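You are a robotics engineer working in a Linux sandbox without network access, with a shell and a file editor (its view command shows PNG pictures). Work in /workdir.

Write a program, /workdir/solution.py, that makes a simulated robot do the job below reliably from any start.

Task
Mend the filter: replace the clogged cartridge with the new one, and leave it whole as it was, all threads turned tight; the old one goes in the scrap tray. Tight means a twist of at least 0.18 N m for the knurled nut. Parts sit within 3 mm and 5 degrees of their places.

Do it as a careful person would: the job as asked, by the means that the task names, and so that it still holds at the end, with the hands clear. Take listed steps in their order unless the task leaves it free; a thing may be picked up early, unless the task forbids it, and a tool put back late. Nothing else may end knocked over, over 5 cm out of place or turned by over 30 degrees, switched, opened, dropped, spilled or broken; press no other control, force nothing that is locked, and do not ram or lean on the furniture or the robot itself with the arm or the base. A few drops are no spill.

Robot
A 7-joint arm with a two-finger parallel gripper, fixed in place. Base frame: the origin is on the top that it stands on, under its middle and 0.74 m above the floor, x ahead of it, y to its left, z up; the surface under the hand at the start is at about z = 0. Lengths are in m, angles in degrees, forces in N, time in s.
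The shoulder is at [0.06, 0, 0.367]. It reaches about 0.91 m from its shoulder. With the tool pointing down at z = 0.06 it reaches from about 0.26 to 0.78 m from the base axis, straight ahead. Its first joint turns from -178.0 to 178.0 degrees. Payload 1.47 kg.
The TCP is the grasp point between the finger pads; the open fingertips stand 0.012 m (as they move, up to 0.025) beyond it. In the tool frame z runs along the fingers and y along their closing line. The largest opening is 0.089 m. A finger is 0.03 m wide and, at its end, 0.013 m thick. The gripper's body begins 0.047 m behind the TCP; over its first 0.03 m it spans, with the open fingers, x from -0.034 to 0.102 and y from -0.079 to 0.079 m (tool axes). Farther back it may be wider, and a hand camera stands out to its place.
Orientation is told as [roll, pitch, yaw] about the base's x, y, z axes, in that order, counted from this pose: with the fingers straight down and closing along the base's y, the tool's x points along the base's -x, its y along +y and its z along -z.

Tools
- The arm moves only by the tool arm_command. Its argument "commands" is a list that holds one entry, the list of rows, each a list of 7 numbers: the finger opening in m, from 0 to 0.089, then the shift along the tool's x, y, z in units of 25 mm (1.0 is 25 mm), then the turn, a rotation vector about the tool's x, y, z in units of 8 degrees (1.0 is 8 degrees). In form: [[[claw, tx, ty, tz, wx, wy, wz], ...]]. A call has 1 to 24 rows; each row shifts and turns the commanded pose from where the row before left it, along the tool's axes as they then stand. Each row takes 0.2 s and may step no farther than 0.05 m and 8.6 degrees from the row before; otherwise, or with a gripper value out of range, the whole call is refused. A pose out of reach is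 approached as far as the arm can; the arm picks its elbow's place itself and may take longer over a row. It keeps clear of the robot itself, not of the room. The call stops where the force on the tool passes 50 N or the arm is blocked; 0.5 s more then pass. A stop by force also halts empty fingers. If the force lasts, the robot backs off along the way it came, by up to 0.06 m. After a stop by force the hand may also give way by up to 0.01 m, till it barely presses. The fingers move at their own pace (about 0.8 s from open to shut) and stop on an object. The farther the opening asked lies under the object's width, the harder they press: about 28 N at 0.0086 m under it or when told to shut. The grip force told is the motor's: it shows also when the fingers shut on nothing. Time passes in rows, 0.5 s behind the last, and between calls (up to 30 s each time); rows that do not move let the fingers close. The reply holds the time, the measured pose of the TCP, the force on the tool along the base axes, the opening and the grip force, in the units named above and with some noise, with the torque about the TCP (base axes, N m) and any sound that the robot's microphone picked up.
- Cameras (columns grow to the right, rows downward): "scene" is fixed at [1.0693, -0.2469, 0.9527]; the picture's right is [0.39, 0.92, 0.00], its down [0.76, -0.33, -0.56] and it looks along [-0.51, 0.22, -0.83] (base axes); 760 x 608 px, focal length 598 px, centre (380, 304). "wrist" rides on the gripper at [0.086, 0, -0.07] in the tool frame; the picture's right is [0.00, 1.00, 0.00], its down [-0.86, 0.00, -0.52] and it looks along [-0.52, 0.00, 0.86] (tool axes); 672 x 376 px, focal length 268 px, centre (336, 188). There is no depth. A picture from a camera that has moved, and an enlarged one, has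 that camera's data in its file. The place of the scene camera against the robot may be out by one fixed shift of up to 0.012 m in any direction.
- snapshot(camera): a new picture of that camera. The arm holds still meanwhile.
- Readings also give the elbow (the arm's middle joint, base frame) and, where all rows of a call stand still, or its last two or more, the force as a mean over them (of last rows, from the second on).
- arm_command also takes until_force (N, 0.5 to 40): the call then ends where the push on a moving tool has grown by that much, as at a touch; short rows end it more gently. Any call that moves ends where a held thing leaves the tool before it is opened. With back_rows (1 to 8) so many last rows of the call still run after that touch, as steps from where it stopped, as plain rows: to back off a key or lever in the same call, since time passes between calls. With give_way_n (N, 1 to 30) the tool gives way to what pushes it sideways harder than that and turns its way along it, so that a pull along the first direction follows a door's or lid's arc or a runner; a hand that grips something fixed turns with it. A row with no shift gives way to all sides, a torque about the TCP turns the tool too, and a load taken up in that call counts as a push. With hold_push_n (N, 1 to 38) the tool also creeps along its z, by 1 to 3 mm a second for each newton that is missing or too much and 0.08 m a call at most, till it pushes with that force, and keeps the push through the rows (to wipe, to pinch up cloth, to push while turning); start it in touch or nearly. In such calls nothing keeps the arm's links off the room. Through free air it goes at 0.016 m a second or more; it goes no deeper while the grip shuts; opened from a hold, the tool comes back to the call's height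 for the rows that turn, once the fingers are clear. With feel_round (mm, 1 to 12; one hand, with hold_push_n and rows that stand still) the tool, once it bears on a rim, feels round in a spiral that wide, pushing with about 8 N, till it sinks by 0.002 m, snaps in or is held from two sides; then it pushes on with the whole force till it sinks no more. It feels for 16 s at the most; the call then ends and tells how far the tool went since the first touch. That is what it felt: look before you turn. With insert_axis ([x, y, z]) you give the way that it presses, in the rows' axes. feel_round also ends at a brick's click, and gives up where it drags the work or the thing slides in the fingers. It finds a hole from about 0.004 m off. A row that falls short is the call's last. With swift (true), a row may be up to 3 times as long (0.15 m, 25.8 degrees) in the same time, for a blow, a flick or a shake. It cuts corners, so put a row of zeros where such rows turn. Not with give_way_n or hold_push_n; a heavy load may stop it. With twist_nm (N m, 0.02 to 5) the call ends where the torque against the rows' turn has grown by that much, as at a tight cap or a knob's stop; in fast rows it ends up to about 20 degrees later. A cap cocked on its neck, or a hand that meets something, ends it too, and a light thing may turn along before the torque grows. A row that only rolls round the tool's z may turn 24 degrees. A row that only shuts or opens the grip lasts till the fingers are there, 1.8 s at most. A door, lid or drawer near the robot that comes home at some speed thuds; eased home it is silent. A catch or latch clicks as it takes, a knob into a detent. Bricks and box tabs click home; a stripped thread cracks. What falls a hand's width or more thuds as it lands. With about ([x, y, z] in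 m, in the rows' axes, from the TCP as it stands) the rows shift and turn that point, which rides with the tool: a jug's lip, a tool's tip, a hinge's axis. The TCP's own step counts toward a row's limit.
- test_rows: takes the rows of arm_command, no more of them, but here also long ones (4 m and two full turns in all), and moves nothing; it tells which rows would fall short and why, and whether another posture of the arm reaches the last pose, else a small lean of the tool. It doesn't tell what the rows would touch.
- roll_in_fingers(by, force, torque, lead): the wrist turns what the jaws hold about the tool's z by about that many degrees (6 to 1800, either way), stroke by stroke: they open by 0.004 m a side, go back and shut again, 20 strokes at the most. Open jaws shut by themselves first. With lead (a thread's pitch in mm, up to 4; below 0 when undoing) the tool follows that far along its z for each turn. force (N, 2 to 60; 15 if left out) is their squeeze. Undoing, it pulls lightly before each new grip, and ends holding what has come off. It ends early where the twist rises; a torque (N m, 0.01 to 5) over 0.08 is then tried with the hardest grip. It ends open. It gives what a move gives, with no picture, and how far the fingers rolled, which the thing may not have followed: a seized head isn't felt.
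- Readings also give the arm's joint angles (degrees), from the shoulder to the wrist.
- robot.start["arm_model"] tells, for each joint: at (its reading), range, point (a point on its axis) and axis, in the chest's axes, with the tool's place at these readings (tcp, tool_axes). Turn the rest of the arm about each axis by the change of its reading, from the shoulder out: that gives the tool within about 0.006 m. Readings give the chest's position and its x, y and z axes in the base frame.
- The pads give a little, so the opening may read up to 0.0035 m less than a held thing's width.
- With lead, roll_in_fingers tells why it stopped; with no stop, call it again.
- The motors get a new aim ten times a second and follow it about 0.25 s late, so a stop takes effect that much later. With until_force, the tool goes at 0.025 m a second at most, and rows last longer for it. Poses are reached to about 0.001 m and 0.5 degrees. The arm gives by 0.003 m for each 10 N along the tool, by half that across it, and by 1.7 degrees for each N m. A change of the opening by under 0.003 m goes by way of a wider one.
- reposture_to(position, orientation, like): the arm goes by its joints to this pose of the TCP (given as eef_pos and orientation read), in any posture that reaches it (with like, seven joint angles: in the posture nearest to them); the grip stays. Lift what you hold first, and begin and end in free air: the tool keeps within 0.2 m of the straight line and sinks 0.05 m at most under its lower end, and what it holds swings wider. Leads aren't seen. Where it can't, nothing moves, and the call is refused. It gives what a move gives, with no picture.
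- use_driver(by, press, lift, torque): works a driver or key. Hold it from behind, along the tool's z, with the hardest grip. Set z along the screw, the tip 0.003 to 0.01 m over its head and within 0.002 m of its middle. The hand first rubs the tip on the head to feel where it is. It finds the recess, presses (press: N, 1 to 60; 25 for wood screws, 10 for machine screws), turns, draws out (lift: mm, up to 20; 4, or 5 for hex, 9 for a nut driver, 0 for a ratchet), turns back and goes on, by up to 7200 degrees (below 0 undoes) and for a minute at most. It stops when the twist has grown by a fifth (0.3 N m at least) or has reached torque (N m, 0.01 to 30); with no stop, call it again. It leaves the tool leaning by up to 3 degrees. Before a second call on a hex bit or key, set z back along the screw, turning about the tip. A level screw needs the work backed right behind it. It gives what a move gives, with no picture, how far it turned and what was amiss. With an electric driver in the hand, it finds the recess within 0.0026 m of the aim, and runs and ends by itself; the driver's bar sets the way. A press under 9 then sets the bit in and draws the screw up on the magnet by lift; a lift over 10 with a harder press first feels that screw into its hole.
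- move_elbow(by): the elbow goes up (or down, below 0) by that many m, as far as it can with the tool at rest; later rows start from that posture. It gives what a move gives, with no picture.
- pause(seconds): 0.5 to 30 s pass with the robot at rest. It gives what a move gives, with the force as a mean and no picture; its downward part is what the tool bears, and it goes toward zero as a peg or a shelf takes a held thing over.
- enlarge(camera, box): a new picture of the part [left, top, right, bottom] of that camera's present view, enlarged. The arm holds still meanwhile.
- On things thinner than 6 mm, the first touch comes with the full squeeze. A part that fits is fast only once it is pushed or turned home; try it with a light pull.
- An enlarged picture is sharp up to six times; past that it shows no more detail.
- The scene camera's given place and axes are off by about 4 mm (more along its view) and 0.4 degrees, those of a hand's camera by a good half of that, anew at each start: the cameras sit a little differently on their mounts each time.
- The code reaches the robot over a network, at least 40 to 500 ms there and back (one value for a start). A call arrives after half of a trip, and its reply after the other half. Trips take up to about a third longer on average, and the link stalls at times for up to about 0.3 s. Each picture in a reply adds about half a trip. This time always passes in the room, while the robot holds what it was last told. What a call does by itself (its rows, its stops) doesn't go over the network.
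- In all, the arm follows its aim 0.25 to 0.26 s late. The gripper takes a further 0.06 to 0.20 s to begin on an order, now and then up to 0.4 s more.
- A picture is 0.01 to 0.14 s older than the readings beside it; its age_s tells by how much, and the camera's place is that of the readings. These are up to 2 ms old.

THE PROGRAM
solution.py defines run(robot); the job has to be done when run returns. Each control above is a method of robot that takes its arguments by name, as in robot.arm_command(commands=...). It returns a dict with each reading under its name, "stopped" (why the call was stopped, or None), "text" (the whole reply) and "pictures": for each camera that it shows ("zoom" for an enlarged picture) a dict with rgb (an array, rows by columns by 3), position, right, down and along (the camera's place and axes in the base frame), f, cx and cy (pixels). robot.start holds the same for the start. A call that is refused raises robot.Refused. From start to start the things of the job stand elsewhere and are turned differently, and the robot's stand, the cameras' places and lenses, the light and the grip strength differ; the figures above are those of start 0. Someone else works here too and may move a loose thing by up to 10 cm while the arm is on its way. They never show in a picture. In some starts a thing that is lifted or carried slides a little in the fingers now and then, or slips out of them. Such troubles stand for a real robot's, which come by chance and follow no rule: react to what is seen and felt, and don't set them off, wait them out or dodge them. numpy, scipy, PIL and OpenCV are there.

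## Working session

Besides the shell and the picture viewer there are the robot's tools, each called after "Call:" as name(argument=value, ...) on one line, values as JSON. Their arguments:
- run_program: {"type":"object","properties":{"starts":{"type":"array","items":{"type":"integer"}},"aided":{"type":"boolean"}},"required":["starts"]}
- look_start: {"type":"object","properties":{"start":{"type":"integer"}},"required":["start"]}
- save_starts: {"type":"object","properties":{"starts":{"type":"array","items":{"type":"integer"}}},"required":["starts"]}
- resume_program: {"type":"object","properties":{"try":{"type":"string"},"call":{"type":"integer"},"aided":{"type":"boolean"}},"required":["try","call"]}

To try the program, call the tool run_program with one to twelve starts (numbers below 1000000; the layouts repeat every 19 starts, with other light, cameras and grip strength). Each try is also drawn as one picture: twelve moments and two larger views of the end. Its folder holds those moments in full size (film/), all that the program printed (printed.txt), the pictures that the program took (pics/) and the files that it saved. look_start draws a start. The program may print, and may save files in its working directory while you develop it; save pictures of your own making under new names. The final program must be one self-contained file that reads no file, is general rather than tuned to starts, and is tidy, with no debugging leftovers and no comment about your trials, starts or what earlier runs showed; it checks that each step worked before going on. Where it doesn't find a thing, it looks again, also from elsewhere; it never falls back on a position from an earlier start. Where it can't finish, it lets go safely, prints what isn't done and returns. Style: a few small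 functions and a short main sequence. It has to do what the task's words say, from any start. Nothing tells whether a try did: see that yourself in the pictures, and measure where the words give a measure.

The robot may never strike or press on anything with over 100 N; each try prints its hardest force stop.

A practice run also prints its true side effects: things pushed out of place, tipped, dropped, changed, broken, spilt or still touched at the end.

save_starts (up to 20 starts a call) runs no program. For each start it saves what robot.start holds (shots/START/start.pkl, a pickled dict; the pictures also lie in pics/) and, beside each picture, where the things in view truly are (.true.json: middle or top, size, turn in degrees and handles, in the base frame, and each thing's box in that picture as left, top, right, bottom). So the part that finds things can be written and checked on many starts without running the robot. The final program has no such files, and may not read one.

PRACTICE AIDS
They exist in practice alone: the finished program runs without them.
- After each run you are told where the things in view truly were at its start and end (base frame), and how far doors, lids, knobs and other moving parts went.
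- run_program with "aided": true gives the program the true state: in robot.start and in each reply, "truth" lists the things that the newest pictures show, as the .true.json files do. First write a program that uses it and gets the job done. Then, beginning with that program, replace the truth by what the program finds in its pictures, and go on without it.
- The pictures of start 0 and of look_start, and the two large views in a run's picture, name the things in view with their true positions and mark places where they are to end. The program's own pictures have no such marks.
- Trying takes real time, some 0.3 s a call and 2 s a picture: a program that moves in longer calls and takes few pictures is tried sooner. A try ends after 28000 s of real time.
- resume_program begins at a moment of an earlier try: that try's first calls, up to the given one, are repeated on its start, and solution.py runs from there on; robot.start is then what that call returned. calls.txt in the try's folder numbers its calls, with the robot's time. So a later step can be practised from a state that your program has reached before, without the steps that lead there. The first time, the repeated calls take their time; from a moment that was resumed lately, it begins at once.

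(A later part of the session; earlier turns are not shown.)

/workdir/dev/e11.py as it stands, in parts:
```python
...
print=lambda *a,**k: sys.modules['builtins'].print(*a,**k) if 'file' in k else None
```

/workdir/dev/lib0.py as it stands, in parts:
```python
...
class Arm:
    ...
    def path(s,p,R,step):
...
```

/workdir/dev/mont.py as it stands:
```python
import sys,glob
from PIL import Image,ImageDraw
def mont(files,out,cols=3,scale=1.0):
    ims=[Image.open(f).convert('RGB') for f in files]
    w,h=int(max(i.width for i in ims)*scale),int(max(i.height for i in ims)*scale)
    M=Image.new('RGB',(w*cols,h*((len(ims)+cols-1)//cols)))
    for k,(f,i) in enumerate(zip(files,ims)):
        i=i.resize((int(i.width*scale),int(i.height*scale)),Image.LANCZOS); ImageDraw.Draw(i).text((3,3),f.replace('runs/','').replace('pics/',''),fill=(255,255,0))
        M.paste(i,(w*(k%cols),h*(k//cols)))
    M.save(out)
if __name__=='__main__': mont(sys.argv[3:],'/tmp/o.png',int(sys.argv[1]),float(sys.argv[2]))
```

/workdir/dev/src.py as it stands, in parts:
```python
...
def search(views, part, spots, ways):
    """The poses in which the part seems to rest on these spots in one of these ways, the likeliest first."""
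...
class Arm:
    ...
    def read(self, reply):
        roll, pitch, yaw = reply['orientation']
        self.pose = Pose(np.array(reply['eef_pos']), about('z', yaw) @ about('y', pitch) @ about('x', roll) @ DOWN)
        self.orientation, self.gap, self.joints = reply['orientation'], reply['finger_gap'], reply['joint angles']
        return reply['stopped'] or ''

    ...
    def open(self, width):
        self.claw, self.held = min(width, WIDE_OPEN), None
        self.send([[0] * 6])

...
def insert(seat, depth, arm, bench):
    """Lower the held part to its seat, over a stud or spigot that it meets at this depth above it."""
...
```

```bash
cd /workdir; python3 - <<'E'
import sys,glob
sys.path.insert(0,'dev')
from mont import mont
from PIL import Image
F=[]
for s,n in ((101,32),(105,28),(107,42),(108,26),(111,28),(109,33),(102,31),(103,35)):
    d=f'runs/038_start{s}/'
    maps=sorted(glob.glob(d+'fit*_map.jpg'))
    m=[f for f in maps if int(f.split('fit')[1][:3])<=n]
    print(s,m[-1:], [f for f in glob.glob(d+'fit%03d*'%n)])
    F+=m[-1:]
print(Image.open(F[0]).size)
mont(F,'/tmp/o.png',4,0.75)
E
cat dev/dbg.py | head -120
```

```text
101 ['runs/038_start101/fit031_map.jpg'] ['runs/038_start101/fit032_nut.jpg']
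105 ['runs/038_start105/fit027_map.jpg'] ['runs/038_start105/fit028_nut.jpg']
107 ['runs/038_start107/fit041_map.jpg'] ['runs/038_start107/fit042_nut.jpg']
108 ['runs/038_start108/fit025_map.jpg'] ['runs/038_start108/fit026_nut.jpg']
111 ['runs/038_start111/fit027_map.jpg'] ['runs/038_start111/fit028_nut.jpg']
109 ['runs/038_start109/fit032_map.jpg'] ['runs/038_start109/fit033_nut.jpg']
102 ['runs/038_start102/fit025_map.jpg'] ['runs/038_start102/fit031_nut.jpg']
103 ['runs/038_start103/fit034_map.jpg'] ['runs/038_start103/fit035_nut.jpg']
(380, 640)
class dbg:
    f=None; last={}; n=0; robot=None; seen={}
    @staticmethod
    def fmt(a):
        if isinstance(a,np.ndarray): return '['+' '.join('%.4g'%round(float(v),4) for v in a.ravel())+']'
        if isinstance(a,(float,np.floating)): return '%.4g'%round(float(a),4)
        return str(a)
    @staticmethod
    def log(*a):
        if dbg.f is None: dbg.f=open('log.txt','w')
        print('%6.1f'%dbg.last.get('time',0),*map(dbg.fmt,a),file=dbg.f,flush=True)
    @staticmethod
    def event(*a):
        dbg.log('!!',*a); print('%.0f'%dbg.last.get('time',0),*map(dbg.fmt,a))
    @staticmethod
    def trace():
        import traceback,sys; dbg.log('trace',' > '.join(f.name for f in traceback.extract_tb(sys.exc_info()[2])))
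    @staticmethod
    def wrap(robot):
        class W:
            start=robot.start; Refused=robot.Refused
            def __getattr__(s,k):
                def call(**kw):
                    r=getattr(robot,k)(**kw)
                    if 'time' in r and 'eef_pos' in r: dbg.last=r
                    if 'truth' in r and r.get('pictures'): dbg.T=r['truth']
                    snd=[l for l in r['text'].split('\n') if any(w in l.lower() for w in ('sound','thud','crack','click','heard'))]
                    if snd: dbg.log('SOUND',snd)
                    if r['stopped'] and 'asked' not in r['stopped'] and 'thread' not in r['stopped']: dbg.log('stop:',r['stopped'][:90],r.get('eef_pos'),r.get('ft_force'))
                    return r
                return call
        dbg.robot=robot; dbg.aided='truth' in robot.start
        return W()
    @staticmethod
    def truth(tag,name,arm):
        if not dbg.aided: return dbg.log(tag,name,'tcp',arm.pose.p)
        T=dbg.T
        dbg.log(tag,name,'tcp',arm.pose.p,'true',[(t['name'][:3],t['centre'],t['yaw'],t['tilt']) for t in T if name.split()[-1] in t['name']])
    @staticmethod
    def fit(views,part,guess,pose,share):
        ims=[]
        for v in views:
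            pts,_=outline(v,part,pose); P=pose.p+pts@pose.R.T
            goal=edges(v,part,pose,.0012)[1]
            im=(v.rgb*(.6+.4*np.isfinite(v.colour['dark'])[...,None])).astype('u1').copy()
            for q in v.project(P): cv2.circle(im,tuple(int(x) for x in np.rint(q*8).clip(-9999,9999)),12,(0,255,0),-1,cv2.LINE_AA,3)
            for q in goal: cv2.circle(im,tuple(int(x) for x in np.rint(q*8).clip(-9999,9999)),12,(255,0,255),-1,cv2.LINE_AA,3)
            ims.append(cv2.resize(im,(im.shape[1]*376//im.shape[0],376),interpolation=cv2.INTER_AREA))
        dbg.n+=1; cv2.imwrite('fit%03d_%s.jpg'%(dbg.n,part.name.split()[0]),np.hstack(ims)[...,::-1])
        dbg.log('  fit%03d'%dbg.n,part.name,len(views),(pose.p-guess.p)*1000,'tilt %.1f'%tilt_of(pose),'share %.2f'%share)
    H={}
    @staticmethod
    def hits(found):
        if len(found)>0: dbg.H.update({tuple(p.p)+tuple(p.R[:,1]):s for s,p in found[:20000]})
    @staticmethod
    def guess(part,g):
        dbg.log('guess',part.name,g.p,'tilt %.0f'%tilt_of(g),'score',dbg.H.get(tuple(g.p)+tuple(g.R[:,1])))
    @staticmethod
    def ease(*a): dbg.E=a
    @staticmethod
    def way(b,part,best):
        points,tall,low,tools=dbg.E; dbg.E=None; hand=points[best]; T=Pose(tools.p[best],np.broadcast_to(tools.R,tools.p.shape+(3,))[best]); w=wrist_for(T)
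        im=np.zeros((*b.bare.shape,3),'u1')+60; im[b.bare]=(150,220,150); im[b.tall]=(120,40,120)
        for q in hand: i,j=cell_of(q); cv2.circle(im,(int(j),int(i)),1,(0,0,255) if q[2]<.2 else (255,128,0),-1)
        dbg.n+=1; cv2.imwrite('fit%03d_map.jpg'%dbg.n,im[::-1,260:])
        dbg.log('  way%03d'%dbg.n,part.name,'room',tall[best],low[best],'r',distance(T.p,SHOULDER),'J',np.round(w[1:]),'strain',strain_of(T),tall.shape)
    @staticmethod
    def nut(tag,arm,stud):
        r=dbg.last; why=(r['stopped'] or '').replace('the twist at the wrist rose to the torque asked for','TQ')
        T=dbg.robot.snapshot(camera='wrist')['truth'] if dbg.aided else []
        dbg.log(tag,r.get('fingers rolled'),why,(arm.pose.p-stud)*1000,[(t['name'][:3],t['centre'][2],t['yaw'],t['tilt']) for t in T if ('nut' in t['name'] or 'hood' in t['name']) and distance(np.array(t['centre']),stud)<.07])
    DROP={}; rng=None; drops={}
    @staticmethod
    def maybe_drop(arm,way):
        name=arm.held.name.split()[0]
        if dbg.rng is None: dbg.rng=np.random.default_rng(int(dbg.robot.start['pictures']['scene' if 'scene' in dbg.robot.start['pictures'] else 'wrist']['rgb'].sum()))
        rng=dbg.rng; pr,most=dbg.DROP.get(name,(0,0))
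        if dbg.drops.get(name,0)>=most or rng.random()>pr: return
        dbg.drops[name]=dbg.drops.get(name,0)+1
        way=arm.way_to(way[0],.015)+way[1:]; k=rng.integers(2,len(way)+1); W=arm.held.width; z=compose(way[k-1],arm.hold).p
        arm.follow(way[:k]); dbg.event('DROP',name,z,k,len(way))
        a=rng.random()*6.28; d=np.array([np.cos(a),np.sin(a),0])*.03*.2; r=[*(d@arm.pose.R/.025).tolist(),*(rng.normal(size=2)*.15).tolist(),0]
        arm.read(dbg.robot.arm_command(commands=[[[0 if i<1 else W+.001,*r] for i in range(3)]+[[W+.001]+[0]*6]*3])); arm.held=None; arm.open(W+.02)
        dbg.robot.pause(seconds=2)
        T=dbg.robot.snapshot(camera='scene').get('truth',[])+dbg.robot.snapshot(camera='wrist').get('truth',[])
        dbg.log('DROPPED',set((t['name'][:3],tuple(t['centre']),t['tilt']) for t in T if name in t['name']))
        raise Failure('test drop')
```

View /tmp/o.png

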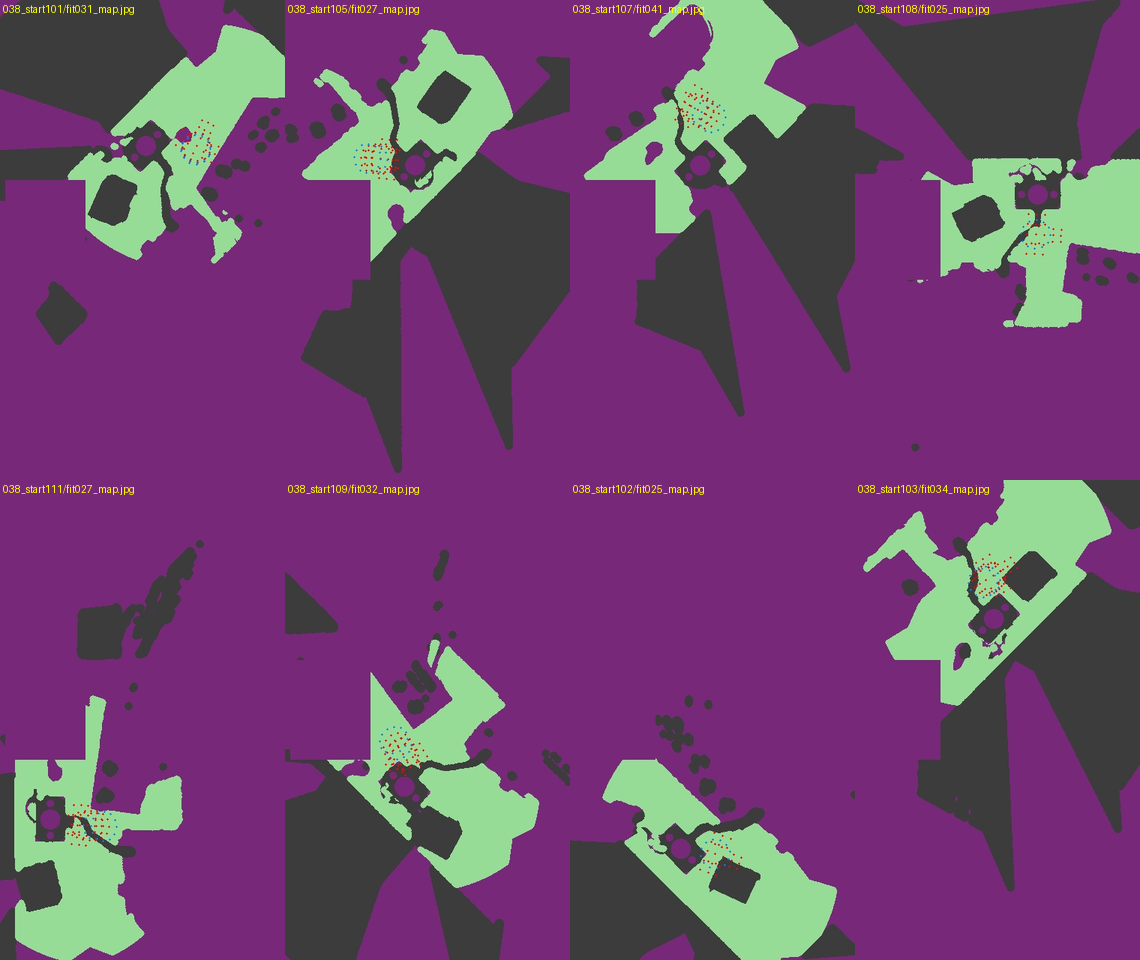

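```bash
cd /workdir; python3 - <<'E'
import sys,glob,re
sys.path.insert(0,'dev')
from mont import mont
F=[]
for s,n in ((101,32),(105,28),(107,42),(108,26),(111,28),(109,33),(102,31),(103,35)):
    d=f'runs/038_start{s}/'
    L=open(d+'log.txt').read().split('\n')
    i=[k for k,l in enumerate(L) if 'MET' in l][0]
    f=[l for l in L[:i] if re.search(r'fit\d+ nut 3',l)][-1]
    F.append(d+re.search(r'fit\d+',f).group(0)+'_nut.jpg')
mont(F,'/tmp/o.png',2,0.6)
E
```

```text
(no output)
```

View /tmp/o.png

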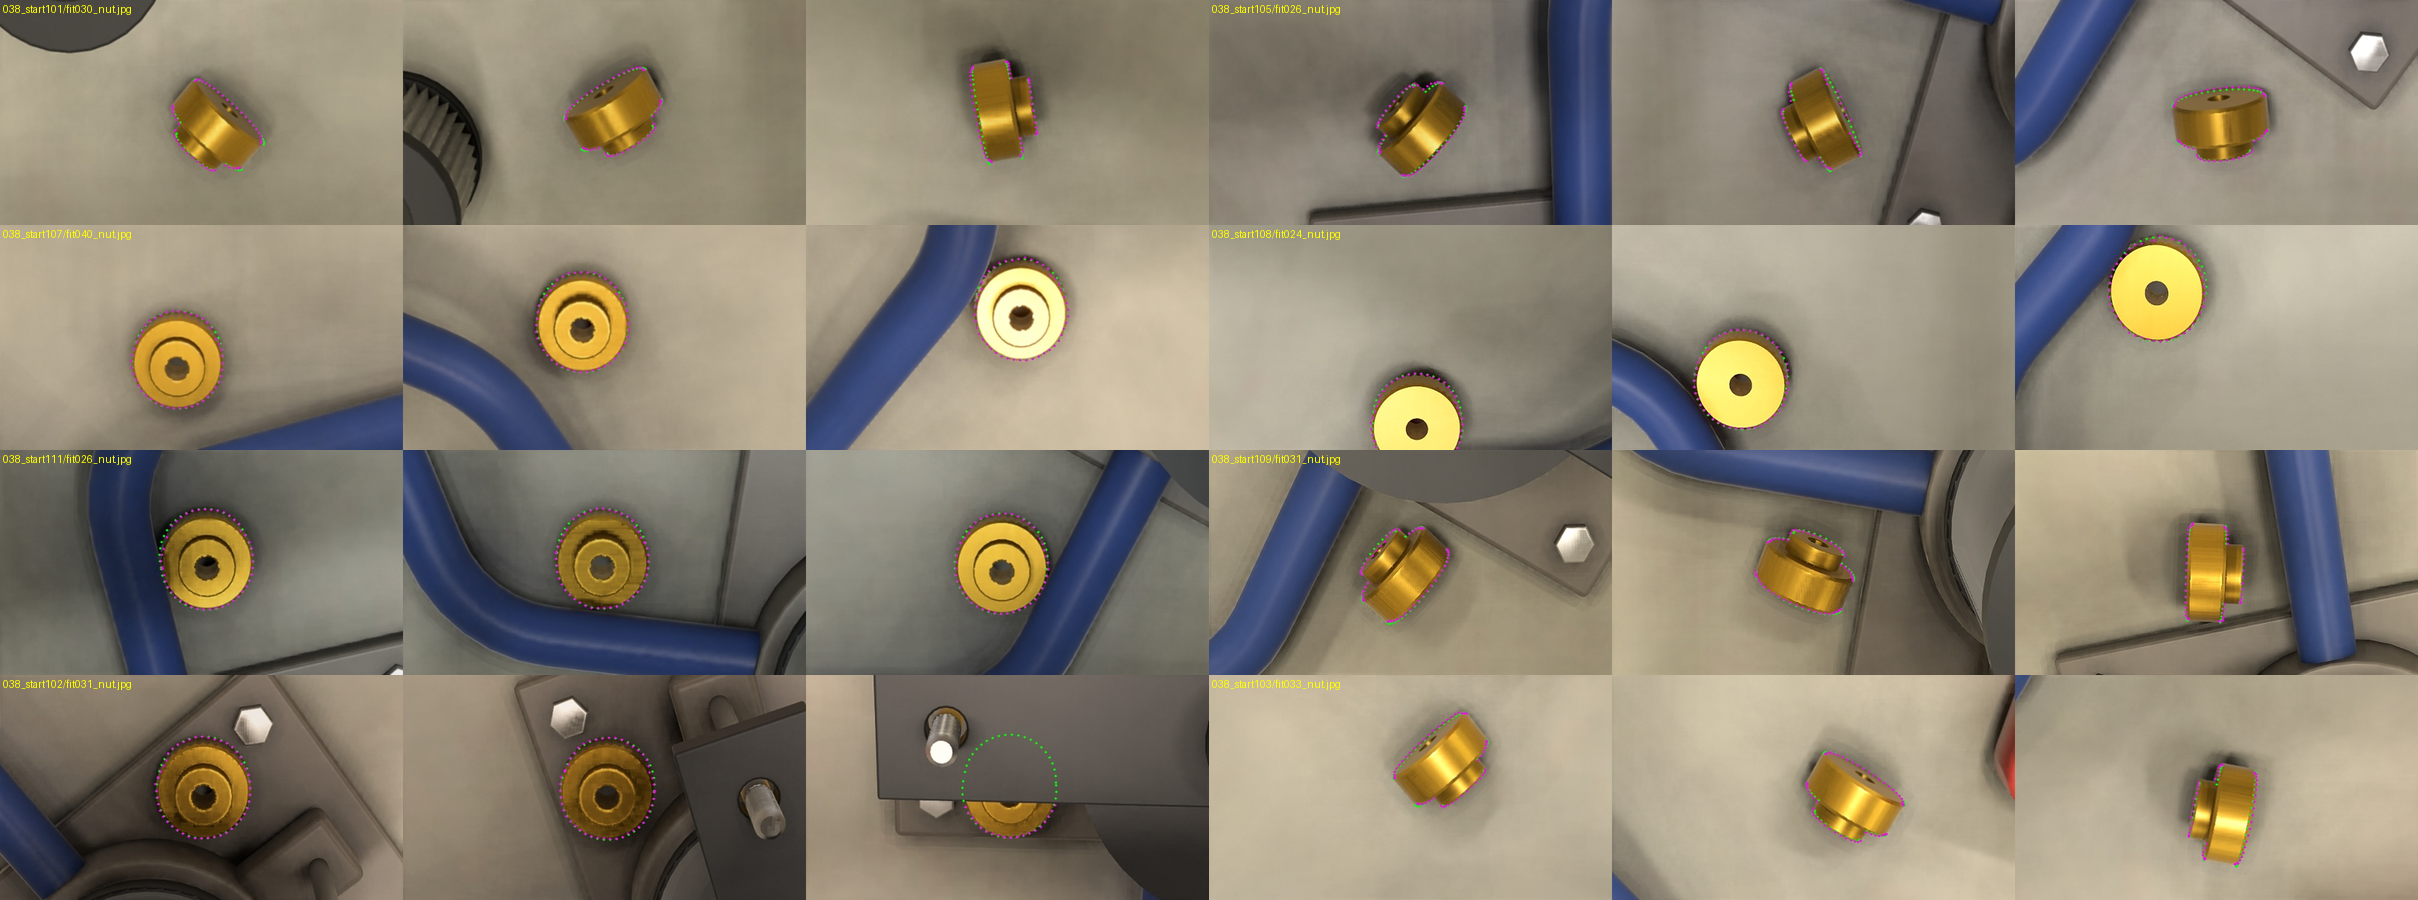

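```bash
cd /workdir; for f in $(grep -l "slipped" runs/0*_start*/log.txt 2>/dev/null); do if ! grep -q "DROP" $f; then echo "== $f $(tail -1 ${f%log.txt}printed.txt | cut -c1-80)"; grep -E "calib|slipped|found (nut|hood|new|clog)" $f | grep -A1 -E "slipped|calib" | grep -vE "^--" | awk '/calib/{print; getline; next} {print}' | sed -E 's/ mount.*//; s/ yaw.*//' | cut -c1-120; fi; done | head -150
```

```text
== runs/019_start2/log.txt 326 SLIPPED nut [0.3989 0.1262 0.1975]
  22.6 calib [0.5495 0.2805 0.125] 179.9
<run_path>.Slipped: the nut slipped out of the fingers
== runs/019_start3/log.txt 627 SLIPPED hood [0.7053 0.2114 0.1851]
  26.9 calib [0.4502 0.0205 0.125] 179.9
<run_path>.Slipped: the hood slipped out of the fingers
== runs/020_start0/log.txt Stopped: the nut slipped out of the fingers. Not done: take the nuts off; take t
  29.9 calib [0.5496 0.0197 0.125] -180
<run_path>.Slipped: the nut slipped out of the fingers
== runs/020_start10/log.txt Stopped: the nut slipped out of the fingers. Not done: take the nuts off; take t
  25.3 calib [0.3391 0.2969 0.125] -135.2
<run_path>.Slipped: the nut slipped out of the fingers
== runs/020_start7/log.txt Stopped: the hood slipped out of the fingers. Not done: take the hood off; scrap
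  24.3 calib [0.2616 -0.5156 0.125] 135.1
<run_path>.Slipped: the hood slipped out of the fingers
== runs/024_start42/log.txt The filter is mended.
  35.8 calib [0.5498 0.0195 0.125] 0.0784
 964.4 !! RETRY the nut slipped out of the fingers [0.7097 -0.0605 0.0531]
 977.0 found nut [0.7114 -0.0513 0.0082] tilt 0
== runs/024_start45/log.txt The filter is mended.
  31.9 calib [0.2608 -0.5159 0.125] 135
 733.9 !! RETRY the hood slipped out of the fingers [0.2037 -0.325 0.1846]
 790.2 found hood [0.2033 -0.3246 0.0475] tilt 0
1049.3 !! RETRY the hood slipped out of the fingers [0.2034 -0.3239 0.2585]
1057.3 found hood [0.1882 -0.317 0.0475] tilt 0
== runs/024_start47/log.txt Stopped: the hood does not get to its place. Not done: put the hood on, put the 
  34.5 calib [0.5496 0.1799 0.125] 179.9
 288.6 !! RETRY the nut slipped out of the fingers [0.7073 0.0727 0.198]
 318.4 found nut [0.6925 0.0921 0.0083] tilt 0
== runs/027_start46/log.txt Stopped: the nut does not get to its place. Not done: put the nuts on, tighten t
  39.7 calib [0.3742 0.4029 0.125] 45.16
1437.6 !! RETRY the nut slipped out of the fingers [0.1924 0.4065 0.1986]
1470.8 found nut [0.0498 0.4322 0.0144] tilt 90
== runs/027_start48/log.txt The filter is mended.
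  31.1 calib [0.3398 0.2969 0.125] 44.82
 529.9 !! RETRY the nut slipped out of the fingers [0.1672 0.3485 0.1669]
 565.4 found nut [0.1614 0.3351 0.0081] tilt 0
== runs/027_start50/log.txt The filter is mended.
  40.5 calib [0.3397 0.2968 0.125] 44.95
 272.8 !! RETRY the nut slipped out of the fingers [0.3841 0.3414 0.1839]
 287.2 found nut [0.385 0.3423 0.139] tilt 0
1389.7 !! RETRY the nut slipped out of the fingers [0.4099 0.5039 0.1476]
1429.0 found nut [0.3596 0.5436 0.0081] tilt 180
== runs/027_start52/log.txt Stopped: the hood is not to be seen. Not done: put the hood on, put the nuts on,
  36.9 calib [0.2966 -0.2687 0.125] 135.3
 974.6 !! RETRY the hood slipped out of the fingers [0.4231 -0.0847 0.275]
== runs/032_start63/log.txt Stopped: the clogged cartridge does not get to its place. Not done: scrap the cl
  40.1 calib [0.4037 0.3746 0.125] 45.16
1032.8 !! RETRY the hood slipped out of the fingers [0.4135 0.3669 0.4004]
1205.8 found hood [0.6665 0.2215 0.0616] tilt 139
== runs/032_start69/log.txt Stopped: the nut does not get to its place. Not done: put the nuts on, tighten t
  37.0 calib [0.3387 0.2967 0.125] 45.03
 949.3 !! RETRY the hood slipped out of the fingers [0.3832 0.4563 0.2936]
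 961.5 found hood [0.3826 0.456 0.0475] tilt 0
1091.7 !! RETRY the nut slipped out of the fingers [0.3604 0.538 0.1987]
1104.9 found nut [0.3652 0.5428 0.0092] tilt 0
1402.2 !! RETRY the nut slipped out of the fingers [0.3258 0.4924 0.1853]
1445.8 found nut [0.3175 0.5811 0.0093] tilt 180
1744.8 !! RETRY the nut slipped out of the fingers [0.3847 0.5505 0.1638]
1790.2 found nut [0.4386 0.491 0.0095] tilt 180
1835.1 !! RETRY the nut slipped out of the fingers [0.3949 0.5427 0.2147]
1935.4 found nut [0.2839 0.6283 0.0159] tilt 90
== runs/032_start70/log.txt Stopped: the nut is not to be seen. Not done: put the nuts on, tighten the nuts
  53.7 calib [0.5502 0.1804 0.125] -180
 990.3 !! RETRY the new cartridge slipped out of the fingers [0.5947 0.2016 0.2458]
1006.6 found new cartridge [0.7071 0.249 0.0252] tilt 90
1459.9 !! RETRY the nut slipped out of the fingers [0.6119 0.1777 0.1976]
1508.8 found nut [0.6075 0.1165 0.013] tilt 180
2294.9 !! RETRY the nut slipped out of the fingers [0.719 0.047 0.2059]
== runs/033_start74/log.txt The filter is mended.
  42.5 calib [0.5496 0.0201 0.125] 0.0376
 575.9 !! RETRY the nut slipped out of the fingers [0.4178 0.0229 0.1665]
 620.7 found nut [0.4153 0.079 0.015] tilt 90
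== runs/035_start83/log.txt The filter is mended.
  37.0 calib [0.2613 -0.5161 0.125] -44.88
 538.2 !! RETRY the nut slipped out of the fingers [0.2873 -0.3844 0.0529]
 578.6 found nut [0.2307 -0.3973 0.0093] tilt 180
1692.2 !! RETRY the nut slipped out of the fingers [0.116 -0.3633 0.0846]
1740.8 found nut [0.1946 -0.3376 0.0089] tilt 180
== runs/038_start110/log.txt FAILED the nut slipped out of the fingers
  38.1 calib [0.3748 -0.4036 0.125] -45.03
 352.5 FAILED the nut slipped out of the fingers
```

```bash
cd /workdir; cp dev/src.py dev/src_v6.py; cat dev/ed.py; cat dev/t20.py | head -50; ls runs/038_start108/pics | head -8; ls runs/038_start108/pics | wc -l; tail -30 runs/038_start108/calls.txt | cut -c1-150
```

```text
s=open('/workdir/dev/src.py').read()
def rep(a,b):
    global s
    assert s.count(a)==1,(s.count(a),a)
    s=s.replace(a,b)
def between(a,b,new):
    global s
    i=s.index(a); j=s.index(b,i); s=s[:i]+new+s[j:]
def save(): open('/workdir/dev/src.py','w').write(s)
import sys,re,glob; sys.path.insert(0,'/workdir/dev')
from kin import *
from types import SimpleNamespace as NS
def load(f):
    d=f.rsplit('/',1)[0]; m=re.search(r'calib \[(\S+) (\S+) \S+\] (\S+)',open(d+'/log.txt').read())
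    x,y,h=map(float,m.groups()); b=Bench(Pose(np.array([x,y,HOOD_SEAT]),about('z',h-90)))
    im=np.zeros((640,640,3),'u1')+np.array((120,40,120),'u1'); im[:,260:]=cv2.imread(f)[::-1]
    g=cv2.medianBlur(im,3).astype(int); red=(g[...,2]-g[...,0]>35)|(g[...,0]-g[...,2]>45)
    im=cv2.inpaint(im,cv2.dilate(((im[...,2].astype(int)-im[...,0]>35)|(im[...,0].astype(int)-im[...,2]>45)).astype('u1'),np.ones((5,5))),3,cv2.INPAINT_TELEA)
    cols=np.array([(150,220,150),(120,40,120),(60,60,60)]); k=cv2.medianBlur(np.linalg.norm(im[:,:,None].astype(int)-cols,axis=-1).argmin(-1).astype('u1'),3)
    b.bare,b.tall,b.low=k==0,k==1,(k==2)&(b.off_axis>.11); b.top=b.bare; return b
def draw(b,tool,part,more=()):
    im=np.zeros((*b.bare.shape,3),'u1')+60; im[b.bare]=(150,220,150); im[b.tall]=(120,40,120)
    for q in tool.p+HAND@tool.R.T: i,j=cell_of(q); cv2.circle(im,(int(j),int(i)),1,(0,0,255) if q[2]<.2 else (255,128,0),-1)
    i,j=cell_of(tool.p); cv2.circle(im,(int(j),int(i)),4,(0,0,0),-1)
    for q in more: i,j=cell_of(q); cv2.circle(im,(int(j),int(i)),1,(255,0,0),-1)
    i,j=cell_of(b.housing.p); return cv2.resize(np.pad(im,((130,130),(130,130),(0,0)))[i:i+260,j:j+260][::-1],(330,330))
if __name__=='__main__':
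  ims=[]
  for s in range(100,112):
    f=sorted(glob.glob(f'runs/037_start{s}/fit*_map.jpg'))[0]; b=load(f)
    pose=Pose(np.r_[b.housing.p[:2]+[.1,.1],0],about('y',180)); tool=grasp_of(NUT,pose,150)
    arm=NS(held=NUT,hold=compose(inverse(tool),pose),pose=tool)
    q=place_on_bench(arm,b); T=compose(q,inverse(arm.hold)); w=wrist_for(T)
    print(s,q.p.round(2),'r %.2f'%distance(q.p,SHOULDER),'J',np.round(w[1:]),'strain %.2f ease %.2f'%(strain_of(T),b.ease_of(NUT,T)),'floor %.2f'%clear_of(patches_of(b.low,.09,.09))[cell_of(q.p)])
    ims.append(draw(b,T,NUT))
  cv2.imwrite('/tmp/o.png',np.vstack([np.hstack(ims[i:i+4]) for i in range(0,12,4)]))
000_scene.json
000_scene.png
000_wrist.json
000_wrist.png
004_wrist.json
004_wrist.png
006_wrist.json
006_wrist.png
96
134 356.8 s arm_command
135 358.1 s reposture_to
136 359.7 s arm_command
137 361.7 s arm_command
138 361.8 s enlarge
139 364.7 s arm_command
140 364.8 s enlarge
141 367.6 s arm_command
142 367.7 s enlarge
143 371.9 s arm_command
144 373.6 s arm_command
145 373.6 s snapshot
146 376.9 s arm_command
147 377.0 s snapshot
148 380.3 s arm_command
149 380.4 s snapshot
150 384.1 s arm_command
151 386.1 s arm_command
152 387.5 s arm_command
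153 392.9 s arm_command
154 393.7 s arm_command
155 393.8 s enlarge
156 396.1 s arm_command
157 397.3 s arm_command
158 398.5 s arm_command
159 399.8 s arm_command
160 401.0 s arm_command
161 404.2 s arm_command
162 405.4 s arm_command
163 407.6 s arm_command
```

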